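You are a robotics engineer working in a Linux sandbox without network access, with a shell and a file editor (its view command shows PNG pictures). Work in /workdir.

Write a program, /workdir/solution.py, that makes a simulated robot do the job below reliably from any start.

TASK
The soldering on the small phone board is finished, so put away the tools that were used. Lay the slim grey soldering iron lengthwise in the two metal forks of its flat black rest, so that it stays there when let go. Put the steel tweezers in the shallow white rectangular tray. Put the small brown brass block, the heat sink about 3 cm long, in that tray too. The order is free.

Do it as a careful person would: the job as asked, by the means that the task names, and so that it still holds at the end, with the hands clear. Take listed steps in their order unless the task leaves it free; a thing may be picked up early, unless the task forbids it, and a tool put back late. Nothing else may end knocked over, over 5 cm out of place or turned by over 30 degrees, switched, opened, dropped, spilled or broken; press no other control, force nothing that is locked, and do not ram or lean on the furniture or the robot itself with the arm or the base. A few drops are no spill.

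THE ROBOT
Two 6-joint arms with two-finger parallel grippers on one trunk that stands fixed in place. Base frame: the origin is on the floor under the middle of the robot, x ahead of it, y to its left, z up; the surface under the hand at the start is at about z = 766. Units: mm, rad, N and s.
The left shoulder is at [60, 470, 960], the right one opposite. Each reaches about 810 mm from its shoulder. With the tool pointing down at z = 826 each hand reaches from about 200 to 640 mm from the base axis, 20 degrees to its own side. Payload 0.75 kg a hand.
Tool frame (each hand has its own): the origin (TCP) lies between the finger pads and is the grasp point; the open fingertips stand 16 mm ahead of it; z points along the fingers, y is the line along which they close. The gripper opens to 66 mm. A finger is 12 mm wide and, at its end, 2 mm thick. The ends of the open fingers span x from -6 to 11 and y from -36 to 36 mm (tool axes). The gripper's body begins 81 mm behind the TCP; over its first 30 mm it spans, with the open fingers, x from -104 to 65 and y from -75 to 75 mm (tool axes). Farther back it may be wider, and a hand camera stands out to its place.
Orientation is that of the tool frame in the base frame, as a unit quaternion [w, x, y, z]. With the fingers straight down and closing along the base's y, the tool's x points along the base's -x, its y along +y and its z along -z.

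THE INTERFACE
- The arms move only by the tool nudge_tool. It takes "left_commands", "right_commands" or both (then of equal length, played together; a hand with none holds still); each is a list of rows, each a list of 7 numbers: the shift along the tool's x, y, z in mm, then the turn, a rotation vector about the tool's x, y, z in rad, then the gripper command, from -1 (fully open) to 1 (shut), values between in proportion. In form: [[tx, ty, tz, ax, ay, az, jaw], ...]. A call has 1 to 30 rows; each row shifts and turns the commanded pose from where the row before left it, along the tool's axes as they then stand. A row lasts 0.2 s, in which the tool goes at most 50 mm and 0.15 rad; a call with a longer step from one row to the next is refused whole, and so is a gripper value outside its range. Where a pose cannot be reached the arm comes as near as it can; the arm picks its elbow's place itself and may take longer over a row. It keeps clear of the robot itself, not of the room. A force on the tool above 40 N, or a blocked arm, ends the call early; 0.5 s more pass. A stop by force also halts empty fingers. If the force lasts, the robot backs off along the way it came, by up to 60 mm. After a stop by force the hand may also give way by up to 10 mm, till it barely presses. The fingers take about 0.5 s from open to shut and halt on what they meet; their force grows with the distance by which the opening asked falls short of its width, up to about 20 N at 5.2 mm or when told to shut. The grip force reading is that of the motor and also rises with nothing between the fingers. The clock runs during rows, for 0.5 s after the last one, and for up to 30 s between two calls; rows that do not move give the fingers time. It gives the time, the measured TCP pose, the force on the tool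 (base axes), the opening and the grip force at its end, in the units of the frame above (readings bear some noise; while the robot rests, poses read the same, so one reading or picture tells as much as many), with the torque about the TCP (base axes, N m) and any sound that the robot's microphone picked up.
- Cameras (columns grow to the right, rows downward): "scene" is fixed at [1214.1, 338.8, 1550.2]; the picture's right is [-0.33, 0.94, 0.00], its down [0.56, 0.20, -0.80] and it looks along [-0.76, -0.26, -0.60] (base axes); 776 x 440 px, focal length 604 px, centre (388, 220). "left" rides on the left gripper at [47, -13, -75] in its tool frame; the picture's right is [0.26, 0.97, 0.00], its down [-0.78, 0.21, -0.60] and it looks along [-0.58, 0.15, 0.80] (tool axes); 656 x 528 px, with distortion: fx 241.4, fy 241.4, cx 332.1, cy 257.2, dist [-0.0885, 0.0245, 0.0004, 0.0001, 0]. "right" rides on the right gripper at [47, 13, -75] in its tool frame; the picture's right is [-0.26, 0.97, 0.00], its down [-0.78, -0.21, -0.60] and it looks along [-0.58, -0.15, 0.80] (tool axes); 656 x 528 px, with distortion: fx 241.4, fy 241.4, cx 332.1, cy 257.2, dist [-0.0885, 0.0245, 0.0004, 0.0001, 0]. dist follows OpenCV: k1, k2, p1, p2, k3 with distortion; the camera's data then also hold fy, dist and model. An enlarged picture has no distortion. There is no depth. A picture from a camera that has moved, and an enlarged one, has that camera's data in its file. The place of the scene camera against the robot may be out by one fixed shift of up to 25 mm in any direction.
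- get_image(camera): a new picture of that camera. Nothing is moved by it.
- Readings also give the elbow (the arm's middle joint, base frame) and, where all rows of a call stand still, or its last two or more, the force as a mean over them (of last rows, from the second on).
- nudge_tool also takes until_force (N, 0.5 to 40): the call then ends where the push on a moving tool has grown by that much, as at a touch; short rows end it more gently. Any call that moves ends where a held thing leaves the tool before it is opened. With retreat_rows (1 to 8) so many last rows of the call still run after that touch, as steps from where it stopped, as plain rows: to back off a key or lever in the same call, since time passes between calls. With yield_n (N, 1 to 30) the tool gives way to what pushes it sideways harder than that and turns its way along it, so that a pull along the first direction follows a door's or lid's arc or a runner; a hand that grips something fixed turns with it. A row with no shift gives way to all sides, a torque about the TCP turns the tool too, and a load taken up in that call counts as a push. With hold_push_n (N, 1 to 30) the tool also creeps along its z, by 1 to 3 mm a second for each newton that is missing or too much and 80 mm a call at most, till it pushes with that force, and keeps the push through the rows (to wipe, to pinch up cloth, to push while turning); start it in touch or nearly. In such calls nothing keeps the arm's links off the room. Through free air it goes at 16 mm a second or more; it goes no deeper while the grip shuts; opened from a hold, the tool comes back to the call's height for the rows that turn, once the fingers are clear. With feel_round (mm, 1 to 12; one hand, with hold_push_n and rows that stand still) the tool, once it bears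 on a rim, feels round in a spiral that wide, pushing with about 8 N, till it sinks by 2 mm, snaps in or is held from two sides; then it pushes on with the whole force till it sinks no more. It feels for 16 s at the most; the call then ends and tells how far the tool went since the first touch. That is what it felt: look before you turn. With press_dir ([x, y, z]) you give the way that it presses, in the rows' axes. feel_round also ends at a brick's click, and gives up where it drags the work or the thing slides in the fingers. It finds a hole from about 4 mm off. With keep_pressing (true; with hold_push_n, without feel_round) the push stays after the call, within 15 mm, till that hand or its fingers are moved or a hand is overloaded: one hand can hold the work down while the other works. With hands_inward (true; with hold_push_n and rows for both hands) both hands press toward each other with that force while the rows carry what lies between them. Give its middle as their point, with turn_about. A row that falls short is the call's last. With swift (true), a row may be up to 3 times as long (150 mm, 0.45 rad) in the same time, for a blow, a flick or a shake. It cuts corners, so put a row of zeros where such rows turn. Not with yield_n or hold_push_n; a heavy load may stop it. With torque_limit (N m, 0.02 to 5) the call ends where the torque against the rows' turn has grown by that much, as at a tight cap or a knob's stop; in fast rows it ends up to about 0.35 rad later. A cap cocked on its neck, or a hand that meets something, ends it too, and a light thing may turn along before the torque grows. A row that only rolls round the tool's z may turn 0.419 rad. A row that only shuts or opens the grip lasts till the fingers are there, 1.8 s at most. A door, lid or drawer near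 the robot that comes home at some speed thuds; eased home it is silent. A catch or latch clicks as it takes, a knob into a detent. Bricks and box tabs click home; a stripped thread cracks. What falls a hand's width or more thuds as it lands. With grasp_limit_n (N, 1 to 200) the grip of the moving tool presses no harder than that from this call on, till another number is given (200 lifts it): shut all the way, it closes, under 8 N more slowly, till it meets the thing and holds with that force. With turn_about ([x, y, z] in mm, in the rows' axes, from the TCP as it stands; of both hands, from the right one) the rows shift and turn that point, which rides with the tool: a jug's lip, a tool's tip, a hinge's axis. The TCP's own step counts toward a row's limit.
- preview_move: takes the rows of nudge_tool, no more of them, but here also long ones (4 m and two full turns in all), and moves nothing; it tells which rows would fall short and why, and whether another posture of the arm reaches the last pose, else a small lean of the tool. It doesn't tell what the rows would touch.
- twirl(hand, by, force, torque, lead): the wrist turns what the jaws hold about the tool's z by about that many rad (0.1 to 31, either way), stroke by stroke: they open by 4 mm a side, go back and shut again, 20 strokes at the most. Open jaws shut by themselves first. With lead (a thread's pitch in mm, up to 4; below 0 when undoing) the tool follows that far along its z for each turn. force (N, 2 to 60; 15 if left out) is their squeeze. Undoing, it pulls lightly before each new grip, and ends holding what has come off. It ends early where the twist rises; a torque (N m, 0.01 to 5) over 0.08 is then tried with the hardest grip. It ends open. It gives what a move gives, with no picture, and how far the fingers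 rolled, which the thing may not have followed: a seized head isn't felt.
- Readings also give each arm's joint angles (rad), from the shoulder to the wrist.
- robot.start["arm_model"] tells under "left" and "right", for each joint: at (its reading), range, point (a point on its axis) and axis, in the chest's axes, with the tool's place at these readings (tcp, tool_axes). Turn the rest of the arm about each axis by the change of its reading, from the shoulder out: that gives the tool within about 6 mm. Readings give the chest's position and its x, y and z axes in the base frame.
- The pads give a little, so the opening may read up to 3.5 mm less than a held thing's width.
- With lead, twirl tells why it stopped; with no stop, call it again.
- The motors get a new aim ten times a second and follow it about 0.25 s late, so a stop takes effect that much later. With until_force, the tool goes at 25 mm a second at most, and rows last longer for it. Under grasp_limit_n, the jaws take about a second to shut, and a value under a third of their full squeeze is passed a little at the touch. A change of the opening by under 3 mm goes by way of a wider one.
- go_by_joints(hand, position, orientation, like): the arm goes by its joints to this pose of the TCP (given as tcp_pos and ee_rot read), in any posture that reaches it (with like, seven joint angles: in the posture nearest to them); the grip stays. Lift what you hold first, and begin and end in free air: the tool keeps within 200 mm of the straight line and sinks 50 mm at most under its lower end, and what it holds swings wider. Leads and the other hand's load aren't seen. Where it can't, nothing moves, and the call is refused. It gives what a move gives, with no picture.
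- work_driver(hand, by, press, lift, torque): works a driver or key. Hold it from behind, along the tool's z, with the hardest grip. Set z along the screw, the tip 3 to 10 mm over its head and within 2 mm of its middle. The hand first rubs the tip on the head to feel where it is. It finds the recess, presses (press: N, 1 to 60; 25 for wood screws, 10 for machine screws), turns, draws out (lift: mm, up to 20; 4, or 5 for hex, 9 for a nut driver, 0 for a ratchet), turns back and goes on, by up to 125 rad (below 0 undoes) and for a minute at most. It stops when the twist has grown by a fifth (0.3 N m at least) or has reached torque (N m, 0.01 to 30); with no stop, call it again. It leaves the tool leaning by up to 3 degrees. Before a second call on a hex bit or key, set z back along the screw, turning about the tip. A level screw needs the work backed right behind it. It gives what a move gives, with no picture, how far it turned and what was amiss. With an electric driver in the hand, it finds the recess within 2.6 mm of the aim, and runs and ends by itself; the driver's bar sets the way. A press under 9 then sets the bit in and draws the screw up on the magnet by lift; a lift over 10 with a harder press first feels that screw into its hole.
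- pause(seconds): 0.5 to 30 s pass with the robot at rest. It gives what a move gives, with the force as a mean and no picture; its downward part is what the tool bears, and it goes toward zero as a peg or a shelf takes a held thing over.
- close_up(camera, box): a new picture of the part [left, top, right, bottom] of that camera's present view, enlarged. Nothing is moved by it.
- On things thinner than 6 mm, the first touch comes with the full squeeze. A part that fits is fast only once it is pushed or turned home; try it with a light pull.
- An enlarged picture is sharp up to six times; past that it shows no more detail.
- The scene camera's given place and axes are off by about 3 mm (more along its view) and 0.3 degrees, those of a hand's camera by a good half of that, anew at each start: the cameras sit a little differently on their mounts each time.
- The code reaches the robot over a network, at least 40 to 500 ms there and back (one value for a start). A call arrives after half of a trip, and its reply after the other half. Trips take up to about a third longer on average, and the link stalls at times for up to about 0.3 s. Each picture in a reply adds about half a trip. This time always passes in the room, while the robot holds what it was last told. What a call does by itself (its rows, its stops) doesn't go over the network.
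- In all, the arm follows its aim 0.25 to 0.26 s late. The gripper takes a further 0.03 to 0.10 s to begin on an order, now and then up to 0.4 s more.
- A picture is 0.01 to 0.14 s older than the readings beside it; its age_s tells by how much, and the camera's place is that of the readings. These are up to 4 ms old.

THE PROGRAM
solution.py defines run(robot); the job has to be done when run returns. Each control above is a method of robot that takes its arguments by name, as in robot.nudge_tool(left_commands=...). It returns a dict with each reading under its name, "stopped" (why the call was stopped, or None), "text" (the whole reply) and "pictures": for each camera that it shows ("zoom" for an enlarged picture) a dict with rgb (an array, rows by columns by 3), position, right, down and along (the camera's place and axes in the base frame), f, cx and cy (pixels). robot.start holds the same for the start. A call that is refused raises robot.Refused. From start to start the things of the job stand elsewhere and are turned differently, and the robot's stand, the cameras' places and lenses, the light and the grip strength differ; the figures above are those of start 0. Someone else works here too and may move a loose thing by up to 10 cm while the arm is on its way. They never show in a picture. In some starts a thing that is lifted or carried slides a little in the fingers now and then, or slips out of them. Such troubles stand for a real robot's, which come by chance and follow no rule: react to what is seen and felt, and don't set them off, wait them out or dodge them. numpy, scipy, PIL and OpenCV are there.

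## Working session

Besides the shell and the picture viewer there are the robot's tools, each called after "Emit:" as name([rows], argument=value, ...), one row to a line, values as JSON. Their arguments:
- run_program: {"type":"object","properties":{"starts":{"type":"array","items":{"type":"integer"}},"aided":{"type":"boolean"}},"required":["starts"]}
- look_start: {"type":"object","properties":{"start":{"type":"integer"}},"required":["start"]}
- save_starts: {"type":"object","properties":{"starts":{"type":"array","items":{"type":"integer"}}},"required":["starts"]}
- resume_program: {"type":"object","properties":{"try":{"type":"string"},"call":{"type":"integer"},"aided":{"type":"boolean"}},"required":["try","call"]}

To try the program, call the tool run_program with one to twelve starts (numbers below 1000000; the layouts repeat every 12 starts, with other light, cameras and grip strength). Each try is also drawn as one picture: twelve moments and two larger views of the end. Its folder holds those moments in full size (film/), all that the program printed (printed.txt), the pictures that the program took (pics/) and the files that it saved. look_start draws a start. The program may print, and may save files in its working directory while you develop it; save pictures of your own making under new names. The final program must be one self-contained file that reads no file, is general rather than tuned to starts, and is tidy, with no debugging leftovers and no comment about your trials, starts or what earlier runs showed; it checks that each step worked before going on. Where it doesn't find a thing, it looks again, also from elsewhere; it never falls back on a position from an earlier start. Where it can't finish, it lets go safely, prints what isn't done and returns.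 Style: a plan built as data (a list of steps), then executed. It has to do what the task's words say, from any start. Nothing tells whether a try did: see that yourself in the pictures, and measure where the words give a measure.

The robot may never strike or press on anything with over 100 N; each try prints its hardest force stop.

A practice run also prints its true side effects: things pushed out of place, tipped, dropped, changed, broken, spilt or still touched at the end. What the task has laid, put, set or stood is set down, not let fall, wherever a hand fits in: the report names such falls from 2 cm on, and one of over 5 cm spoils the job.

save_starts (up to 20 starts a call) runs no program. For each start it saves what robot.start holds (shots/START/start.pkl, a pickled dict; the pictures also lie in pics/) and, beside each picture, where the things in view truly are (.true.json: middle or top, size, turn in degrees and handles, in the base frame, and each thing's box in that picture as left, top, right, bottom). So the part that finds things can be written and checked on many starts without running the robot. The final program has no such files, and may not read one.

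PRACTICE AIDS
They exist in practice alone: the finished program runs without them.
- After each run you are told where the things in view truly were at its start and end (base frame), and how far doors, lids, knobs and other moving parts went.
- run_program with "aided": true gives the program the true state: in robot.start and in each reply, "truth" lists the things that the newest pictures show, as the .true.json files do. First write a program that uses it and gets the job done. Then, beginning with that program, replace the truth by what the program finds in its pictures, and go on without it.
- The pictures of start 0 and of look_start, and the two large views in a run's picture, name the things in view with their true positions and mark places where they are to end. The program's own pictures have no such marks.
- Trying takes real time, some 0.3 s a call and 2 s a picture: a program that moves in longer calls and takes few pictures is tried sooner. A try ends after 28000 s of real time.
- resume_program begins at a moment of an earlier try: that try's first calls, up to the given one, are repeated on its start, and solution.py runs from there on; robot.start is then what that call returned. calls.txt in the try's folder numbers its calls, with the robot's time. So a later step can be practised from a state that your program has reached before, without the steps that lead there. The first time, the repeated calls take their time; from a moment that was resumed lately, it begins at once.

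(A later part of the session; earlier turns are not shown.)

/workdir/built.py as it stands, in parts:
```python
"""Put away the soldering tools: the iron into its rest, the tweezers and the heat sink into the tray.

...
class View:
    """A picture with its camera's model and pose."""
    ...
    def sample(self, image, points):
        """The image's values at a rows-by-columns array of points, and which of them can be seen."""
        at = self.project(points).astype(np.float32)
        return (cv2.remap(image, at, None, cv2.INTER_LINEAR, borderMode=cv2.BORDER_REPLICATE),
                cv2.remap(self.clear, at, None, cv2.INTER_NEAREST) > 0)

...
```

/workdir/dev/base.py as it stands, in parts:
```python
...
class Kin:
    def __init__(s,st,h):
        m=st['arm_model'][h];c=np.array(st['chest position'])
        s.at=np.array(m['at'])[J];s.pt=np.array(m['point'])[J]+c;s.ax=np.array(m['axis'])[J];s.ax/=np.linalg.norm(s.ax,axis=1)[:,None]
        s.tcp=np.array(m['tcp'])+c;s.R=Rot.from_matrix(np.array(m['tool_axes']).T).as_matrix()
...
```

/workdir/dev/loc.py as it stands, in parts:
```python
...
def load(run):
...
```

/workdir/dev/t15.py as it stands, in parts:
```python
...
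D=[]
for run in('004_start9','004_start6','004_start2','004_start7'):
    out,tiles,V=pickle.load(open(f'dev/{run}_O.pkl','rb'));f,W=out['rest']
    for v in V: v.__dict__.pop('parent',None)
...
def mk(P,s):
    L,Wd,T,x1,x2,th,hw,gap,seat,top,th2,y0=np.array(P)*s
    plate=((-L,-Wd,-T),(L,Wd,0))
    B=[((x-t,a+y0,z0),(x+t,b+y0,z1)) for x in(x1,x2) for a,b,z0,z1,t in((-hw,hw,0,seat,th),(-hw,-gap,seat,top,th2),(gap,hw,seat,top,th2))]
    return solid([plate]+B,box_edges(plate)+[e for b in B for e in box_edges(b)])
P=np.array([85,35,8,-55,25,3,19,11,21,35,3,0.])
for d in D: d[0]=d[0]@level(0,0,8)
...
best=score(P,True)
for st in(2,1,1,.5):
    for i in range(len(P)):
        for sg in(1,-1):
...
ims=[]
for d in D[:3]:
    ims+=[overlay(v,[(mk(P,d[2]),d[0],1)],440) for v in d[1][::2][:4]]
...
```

View /workdir/view/a.png

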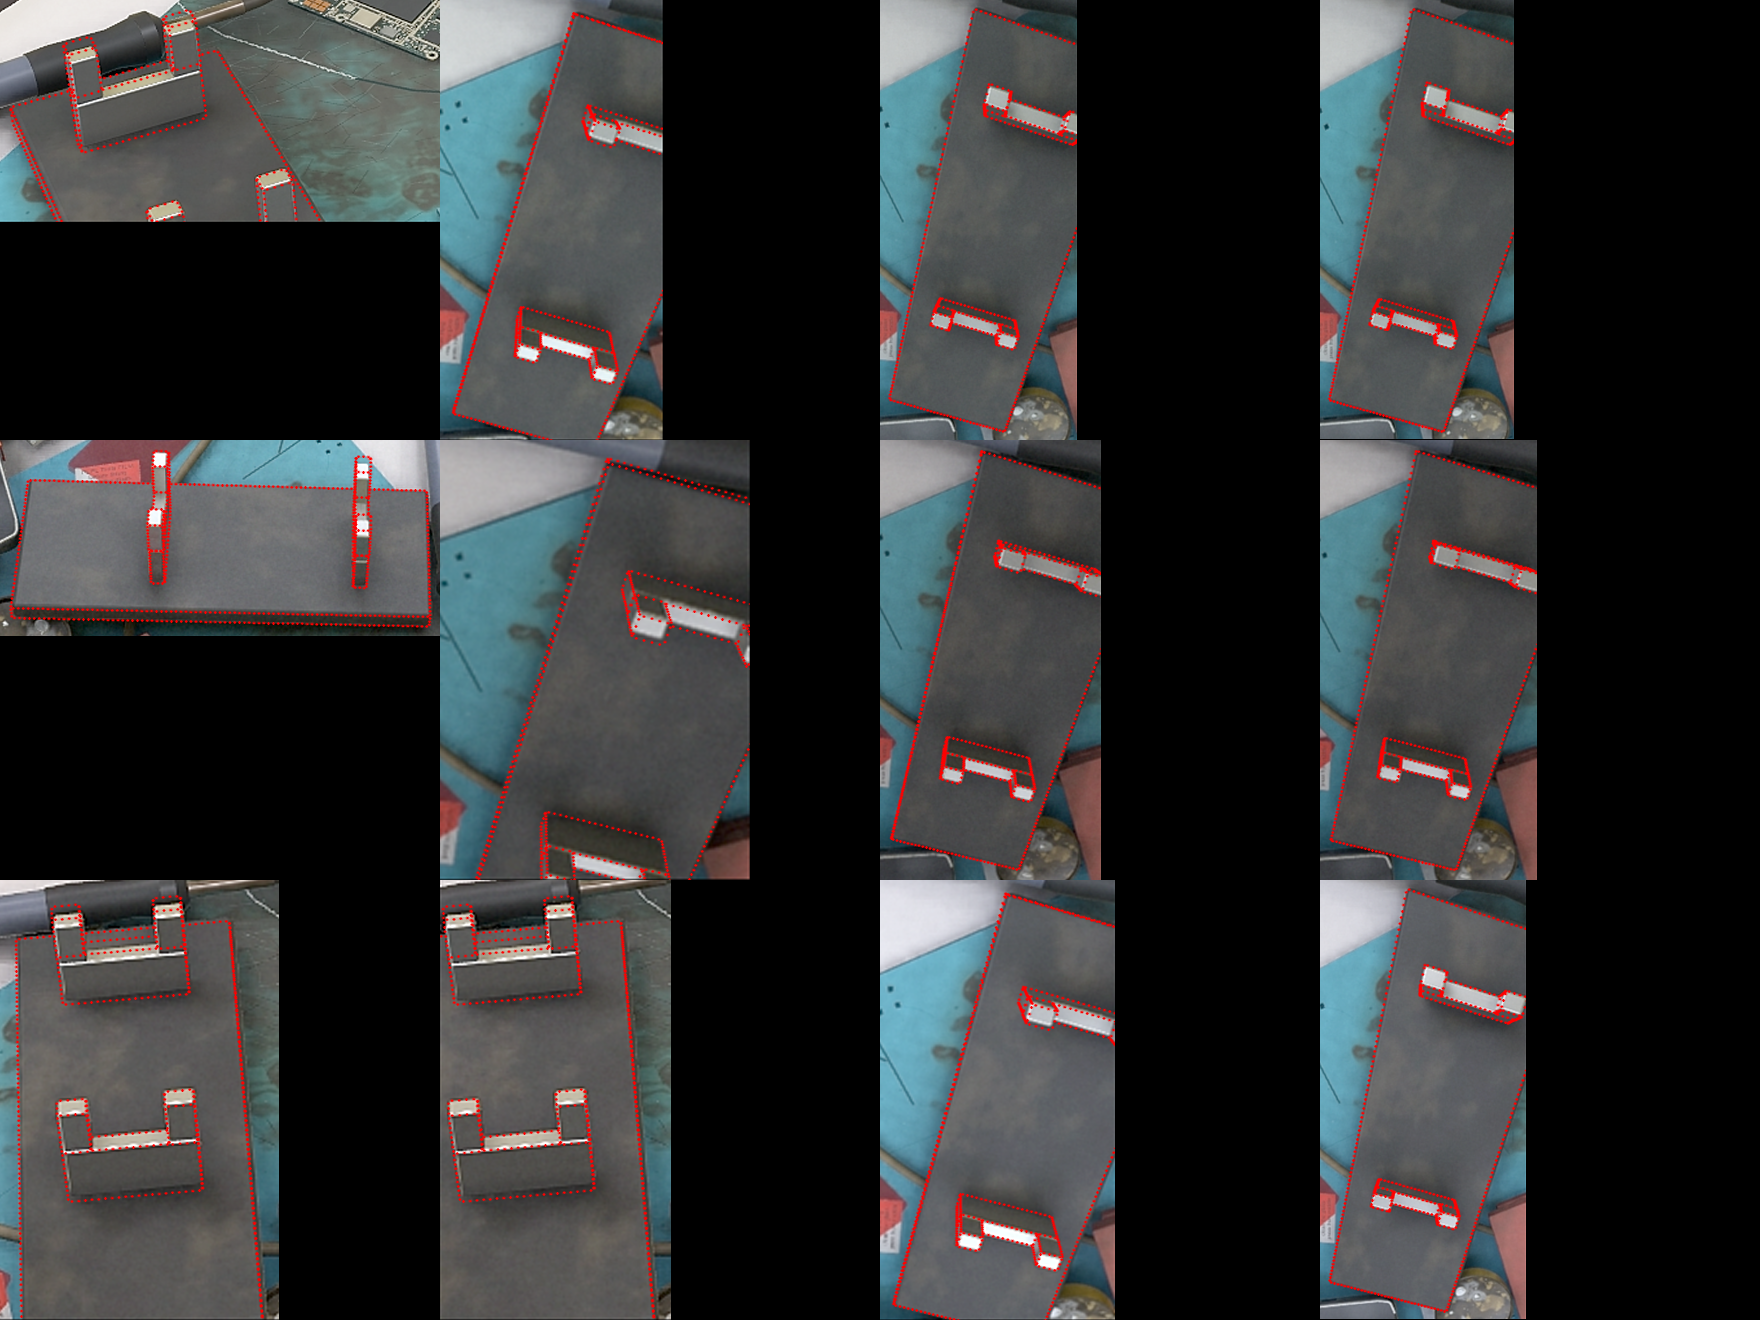

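```bash
cd /workdir && python3 - <<'E'
s=open('dev/t15.py').read()
s=s.replace("th2,y0=np","th2,y0,d1,d2=np").replace("for x in(x1,x2) for a","for x,seat,top in((x1,seat-d1,top-d2),(x2,seat,top)) for a")
s=s.replace("P=np.array([85,35,8,-55,25,3,19,11,21,35,3,0.])","P=np.array([85,34.7,6,-56,27,3,20,11.5,21,37,3,0.,4,4])")
s=s.replace("for st in(2,1,1,.5):\n    for i in range(len(P)):","for st in(1,.5):\n    for i in (12,13,3,4,8,9,7):")
s=s.replace("for d in D[:3]:","for d in D[1:3]:").replace("[:4]]","[:2]]")
open('dev/t15.py','w').write(s)
E
export OMP_NUM_THREADS=1 OPENBLAS_NUM_THREADS=1; time python3 dev/t15.py
```

```text
    [450.92 -45.28 785.38] [4.98 3.77] 0.684
    [505.78 -63.27 785.08] [5.12 3.67] 0.652
    [450.14 -58.13 785.1 ] [4.96 3.11] 0.683
    [444.96 -60.66 784.94] [4.24 3.33] 0.606
[ 85.   34.7   6.  -56.   27.    3.   20.   11.5  21.   37.    3.    0.    4.    4. ] 0.6564481584821438
    [450.92 -45.28 785.38] [4.98 3.76] 0.684
    [505.79 -63.28 785.09] [5.13 3.67] 0.652
    [450.14 -58.13 785.1 ] [4.97 3.11] 0.684
    [444.95 -60.66 784.94] [4.23 3.33] 0.605
[ 85.   34.7   6.  -56.   27.    3.   20.   11.5  20.5  36.5   3.    0.    4.    4. ] 0.6610815567034938
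    [450.84 -45.27 785.81] [4.92 3.77] 0.688
    [505.8  -63.26 785.25] [5.07 3.77] 0.656
    [450.09 -58.13 785.53] [4.97 3.11] 0.683
    [444.97 -60.54 785.22] [4.27 3.45] 0.618
real	1m21.752s
user	1m20.265s
sys	0m1.228s
```

```bash
cd /workdir && cat > dev/t16.py <<'E'
from S import *
def patch(x0,x1,y,z): return np.array(list(product(np.linspace(x0,x1,8),np.linspace(-y,y,3),[z])))
PT={'barrel':('iron',patch(-55,-5,2,0)),'grip':('iron',patch(8,40,2,0)),'boot':('iron',patch(-85,-68,1,0)),'block':('block',patch(-8,8,5,9)),'tray':('tray',patch(-40,40,20,2)),'rest':('rest',patch(-40,0,28,8)),'tw':('tweezers',patch(-58,-40,.3,3))}
R={k:[] for k in PT}
for run in('004_start9','004_start6','004_start2','004_start7'):
    out,tiles,V=pickle.load(open(f'dev/{run}_O.pkl','rb'))
    for k,(n,p) in PT.items():
        P=out[n][0].pose(p)
        for g,W in(('s',tiles),('l',[v for v in V if v.h=='left']),('r',[v for v in V if v.h=='right'])):
            F=[]
            for v in W:
                c,ok=v.sample(v.rgb,P[None])
                if ok.mean()>.8:
                    c=np.log(np.median(c[ok],0)/v.white+.03);F.append([c.mean(),c[0]-c[1],c[2]-c[1]])
            if F: R[k].append((g,np.median(F,0)))
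for k in R: print(k,' '.join(f'{g}{f}' for g,f in R[k]))
st=pickle.load(open('shots/0/start.pkl','rb'));print(st['arm_model']['left']);print(st['arm_model']['right']['range'],st['arm_model']['right']['axis'])
E
python3 dev/t16.py; cat runs/004_start2/out.txt | sed -n '5,9p;16,28p'
```

```text
barrel s[-0.77 -0.08  0.16] l[-0.69 -0.08  0.14] r[-0.68 -0.09  0.16] s[-0.65 -0.07  0.16] l[-0.69 -0.05  0.14] r[-0.67 -0.09  0.16] s[-0.68 -0.07  0.16] l[-0.65 -0.09  0.15] r[-0.65 -0.08  0.16] s[-0.86 -0.1   0.17] l[-0.65 -0.08  0.16] r[-0.69 -0.09  0.18]
grip s[-1.24 -0.06  0.05] l[-1.21 -0.03  0.04] r[-1.28 -0.05  0.03] s[-1.11 -0.02  0.04] l[-1.25  0.01  0.04] r[-1.29 -0.03  0.03] s[-1.32 -0.05  0.05] l[-1.21 -0.03  0.03] r[-1.24 -0.04  0.04] s[-1.47 -0.06  0.03] l[-1.21 -0.04  0.05] r[-1.35 -0.04  0.05]
boot s[-1.16 -0.04  0.04] l[-0.82 -0.02  0.03] r[-1.04 -0.04  0.05] s[-0.58 -0.02  0.04] l[-1.03 -0.    0.01] r[-0.98 -0.03  0.05] s[-1.17 -0.02  0.05] l[-0.84 -0.03  0.05] r[-0.93 -0.03  0.05] s[-1.24 -0.05  0.06] l[-0.89 -0.03  0.05] r[-1.01 -0.05  0.05]
block s[-1.06  0.07 -0.4 ] l[-0.86  0.04 -0.29] r[-1.02 -0.09 -0.33] s[-0.87  0.04 -0.29] l[-0.99  0.06 -0.32] r[-1.02  0.05 -0.33] s[-0.97  0.07 -0.38] l[-0.83  0.04 -0.28] s[-0.95  0.05 -0.32] l[-0.85  0.05 -0.3 ] r[-1.12 -0.01 -0.32]
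tray s[-0.12 -0.02 -0.02] l[-0.07 -0.02 -0.02] r[-0.09 -0.03 -0.03] s[-0.16 -0.02 -0.01] l[-0.19 -0.01 -0.04] r[-0.07 -0.03 -0.02] s[-0.04 -0.02 -0.02] l[-0.08 -0.02 -0.03] r[-0.06 -0.03 -0.02] s[-0.11 -0.02 -0.01] l[-0.06 -0.02 -0.02] r[-0.1  -0.03 -0.02]
rest s[-1.23 -0.01 -0.04] l[-1.07 -0.03  0.  ] r[-1.09 -0.03  0.02] s[-0.98 -0.02  0.03] l[-1.14  0.    0.  ] r[-1.11 -0.03  0.01] s[-1.16 -0.01 -0.02] l[-1.09 -0.03  0.  ] r[-1.1  -0.03  0.02] s[-1.22 -0.05  0.  ] l[-1.12 -0.02  0.02] r[-1.09 -0.04  0.02]
tw s[-0.84  0.02 -0.28] l[-0.44  0.04 -0.28] r[-0.49  0.02 -0.06] s[-0.36 -0.01 -0.03] l[-0.47  0.05 -0.28] r[-0.38  0.02 -0.05] s[-0.88  0.03 -0.2 ] l[-0.46  0.03 -0.28] r[-0.41  0.02 -0.05] s[-1.07 -0.01 -0.16] l[-0.5   0.03 -0.29] r[-0.53  0.02 -0.07]
{'at': [0.88767, 0.19652, 0.0, 1.34321, -0.0007, 1.61338, 0.88558], 'range': [[-3.05433, 3.05433], [-1.81514, 1.22173], [0.0, 0.0], [0.03491, 3.10669], [-3.05433, 3.05433], [-1.8326, 2.19911], [-3.05433, 3.05433]], 'point': [[60.0, 470.0, -48.0], [60.0, 470.0, 0.0], [60.0, 470.0, 0.0], [133.8, 379.3, 282.6], [260.0, 224.2, 288.8], [323.1, 146.7, 291.9], [322.4, 147.7, 187.2]], 'axis': [[0.0, 0.0, -1.0], [0.7756, 0.6312, 0.0], [0.0, 0.0, 0.0], [0.7756, 0.6312, 0.0], [-0.6309, 0.7752, -0.0311], [0.7756, 0.6312, 0.0007], [0.0067, -0.0094, 0.9999]], 'slides': [False, False, False, False, False, False, False], 'tcp': [321.9, 148.6, 92.2], 'tool_axes': [[-1.0, 0.0013, 0.0059], [0.0014, 1.0, 0.0094], [-0.0059, 0.0094, -0.9999]]}
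[[-3.05433, 3.05433], [-1.81514, 1.22173], [0.0, 0.0], [0.03491, 3.10669], [-3.05433, 3.05433], [-1.8326, 2.19911], [-3.05433, 3.05433]] [[0.0, 0.0, 1.0], [-0.8065, 0.5913, 0.0], [0.0, 0.0, 0.0], [-0.8065, 0.5913, 0.0], [0.5878, 0.8017, -0.1083], [-0.8065, 0.5913, 0.0003], [-0.0074, -0.0095, -0.9999]]
right 12.2 cmd [370. -70. 980.] err [-0.8 -1.6  3.4] rot [ 0.2 -0.2  0.1] F [-14.2, -18.6, -8.3] 65.9 None
right 15.7 cmd [450. -70. 980.] err [-2.1  0.8  3.5] rot [ 0.3 -0.1 -0.1] F [-22.3, -21.8, -8.9] 65.9 None
right 18.7 cmd [530. -70. 980.] err [-73.1   0.4   3. ] rot [ 0.3  0.  -0.1] F [-11.0, -9.7, -2.0] 65.9 None
right 24.2 cmd [335.  20. 910.] err [-69.4  -1.5 -10.1] rot [-1.1  0.  -0.3] F [8.7, 22.4, 1.5] 65.9 None
right 26.4 cmd [335.  20. 850.] err [-69.3   1.5   7. ] rot [ 0.6 -0.7 -0.2] F [3.3, 4.9, 6.4] 65.9 None
right 48.2 cmd [380. -30. 900.] err [-72.5   0.8 -14.8] rot [-1.4  0.3 -0.3] F [8.8, 16.3, -4.5] 65.9 None
right 50.1 cmd [376.2 -20.7 861.3] err [-68.9  -0.7   1.7] rot [-0.2 -0.6  0.1] F [5.2, 10.6, 3.4] 65.9 None
right 52.1 cmd [370.5 -25.1 876. ] err [-71.8  -3.1  -4.6] rot [-0.4  0.  -0. ] F [-7.4, -14.6, -2.9] 65.9 None
right 54.1 cmd [387.3 -23.9 870.7] err [-72.5  -1.3  -0.2] rot [ 0.2 -0.1  0. ] F [-10.5, -21.0, -1.6] 65.9 None
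right 56.0 cmd [380.8 -32.6 873.4] err [-71.7  -1.5  -1. ] rot [-0.1 -0.4  0.1] F [-11.7, -19.1, -2.4] 65.9 None
right 58.0 cmd [379.7 -19.5 876.8] err [-70.   -3.6 -15.1] rot [-1.7  0.5  0.2] F [13.1, 21.2, -1.3] 65.9 None
right 59.9 cmd [377.5 -33.8 875.8] err [-71.5  -1.7 -13. ] rot [-1.   0.6 -0.2] F [2.2, 2.5, -4.7] 65.9 None
right 61.8 cmd [375.9 -32.6 859. ] err [-71.9  -2.5 -13.7] rot [-1.2  0.7  0.1] F [11.7, 21.6, -3.0] 65.9 None
right 63.8 cmd [379.2 -19.5 865.2] err [-71.   -4.3   1.1] rot [ 0.3 -0.1 -0.2] F [-10.7, -19.9, -1.9] 65.9 None
right 65.5 cmd [380.3 -23.4 869.4] err [-72.7  -1.3 -15.2] rot [-1.7  0.2  0.2] F [11.5, 21.1, -3.2] 65.9 None
right 67.4 cmd [382.9 -37.4 858.8] err [-72.5  -1.1 -13.8] rot [-1.5  0.6 -0. ] F [10.1, 19.6, -3.0] 65.9 None
right 71.7 cmd [450. -30. 915.] err [-72.8  -1.5   1. ] rot [-0.  -0.5  0.6] F [-15.7, -22.2, -4.1] 65.9 None
right 73.8 cmd [460.2 -18.5 877.4] err [-72.8  -1.1   1.5] rot [-0.1 -0.1 -0.1] F [-18.8, -24.3, -2.5] 65.9 None
```

```bash
cd /workdir && cat > /tmp/q.py <<'E'
import sys;sys.path.insert(0,'/workdir/dev')
from S import *
L=pickle.load(open('runs/004_start9/log.pkl','rb'))
m=[e for e in L if e[0]=='move'];print({k:v for k,v in m[5][4].items() if 'right' in k});print(m[6][4]['text'][:400])
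p=[e for e in L if e[0]=='pic'];print({k:v for k,v in p[0][2]['pictures']['right'].items() if k!='rgb'},p[0][2].keys())
for e in p[::3]: v=View(e[2]['pictures'][e[1]]);print(e[1],v.white,v.rgb[470:500,20:60].mean((0,1)))
for e in L:
    if e[0]=='tile': print(View(e[1]['pictures']['zoom']).white)
print(View(L[0][1]['pictures']['scene']).white)
E
python3 /tmp/q.py
```

```text
{'right_tcp_pos': [448.3, -68.1, 983.0], 'right_ee_rot': [0.001, 0.0, 1.0, 0.004], 'right_ft_force': [-20.4, -19.4, -8.4], 'right_ft_torque': [0.09, -0.23, -0.05], 'right_opening': 65.9, 'right_grasp_force': 0.1, 'right_joint angles': [0.801, 0.862, 0.0, 0.464, 0.003, 1.81, 0.801], 'right_elbow': [245.0, -278.8, 1110.0], "right joints allow a turn about the tool's z of": [2.269, -3.84]}
clock: 14.8
left_tcp_pos: [250.0, 228.8, 1055.3]
left_ee_rot: [-0.002, 0.001, 1.0, 0.005]
left_ft_force: [4.9, -5.9, 1.7]
left_ft_torque: [0.1, 0.17, -0.04]
left_opening: 65.9
left_grasp_force: 0.2
left_joint angles: [0.906, -0.166, 0.0, 1.772, -0.003, 1.546, 0.902]
left_elbow: [66.1, 463.1, 1266.2]
right_tcp_pos: [454.0, -67.5, 980.3]
right_ee_rot: [-0.002, 0.0, 1.0, 0.0]
right_ft_force: [-12.3, 
{'position': array([ 322.4,  -60.3, 1061.4]), 'right': array([0.25, 0.97, 0.01]), 'down': array([ 0.77, -0.21,  0.6 ]), 'along': array([ 0.58, -0.14, -0.8 ]), 'f': 241.4, 'cx': 332.1, 'cy': 257.2, 'fy': 241.4, 'dist': array([-0.09,  0.02,  0.  ,  0.  ,  0.  ]), 'model': 'radial', 'age_s': 0.022} dict_keys(['stopped', 'text', 'taken', 'truth', 'pictures'])
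right [180.01 185.03 182.18] [16.92 17.89 12.64]
right [199.14 204.52 203.6 ] [19.08 19.43 12.46]
right [184.79 189.52 188.25] [15.46 15.73  9.11]
right [192.59 197.65 196.64] [17.34 17.64 11.2 ]
right [171.62 176.08 175.  ] [13.6  13.72  8.12]
right [161.14 165.48 162.38] [10.26 10.77  7.69]
right [180.34 185.01 180.65] [16.31 17.18 13.47]
right [188.78 193.64 189.74] [16.42 16.57 12.25]
left [235.82 229.45 224.42] [30.62 28.94 22.09]
left [225.71 220.1  217.28] [27.61 27.58 25.29]
left [228.9  222.92 219.52] [30.46 29.87 27.18]
left [224.68 218.53 214.71] [28.93 28.49 25.59]
left [214.76 208.35 204.31] [21.64 21.01 17.21]
left [211.33 205.1  200.75] [21.55 20.95 17.17]
left [223.96 217.14 212.19] [23.88 23.16 19.11]
left [195.34 190.33 185.68] [20.7  19.89 16.16]
[230.9  226.02 223.36]
[234.64 230.71 229.94]
[218.32 213.28 211.33]
[220.53 215.16 213.41]
[233.09 228.63 227.3 ]
```

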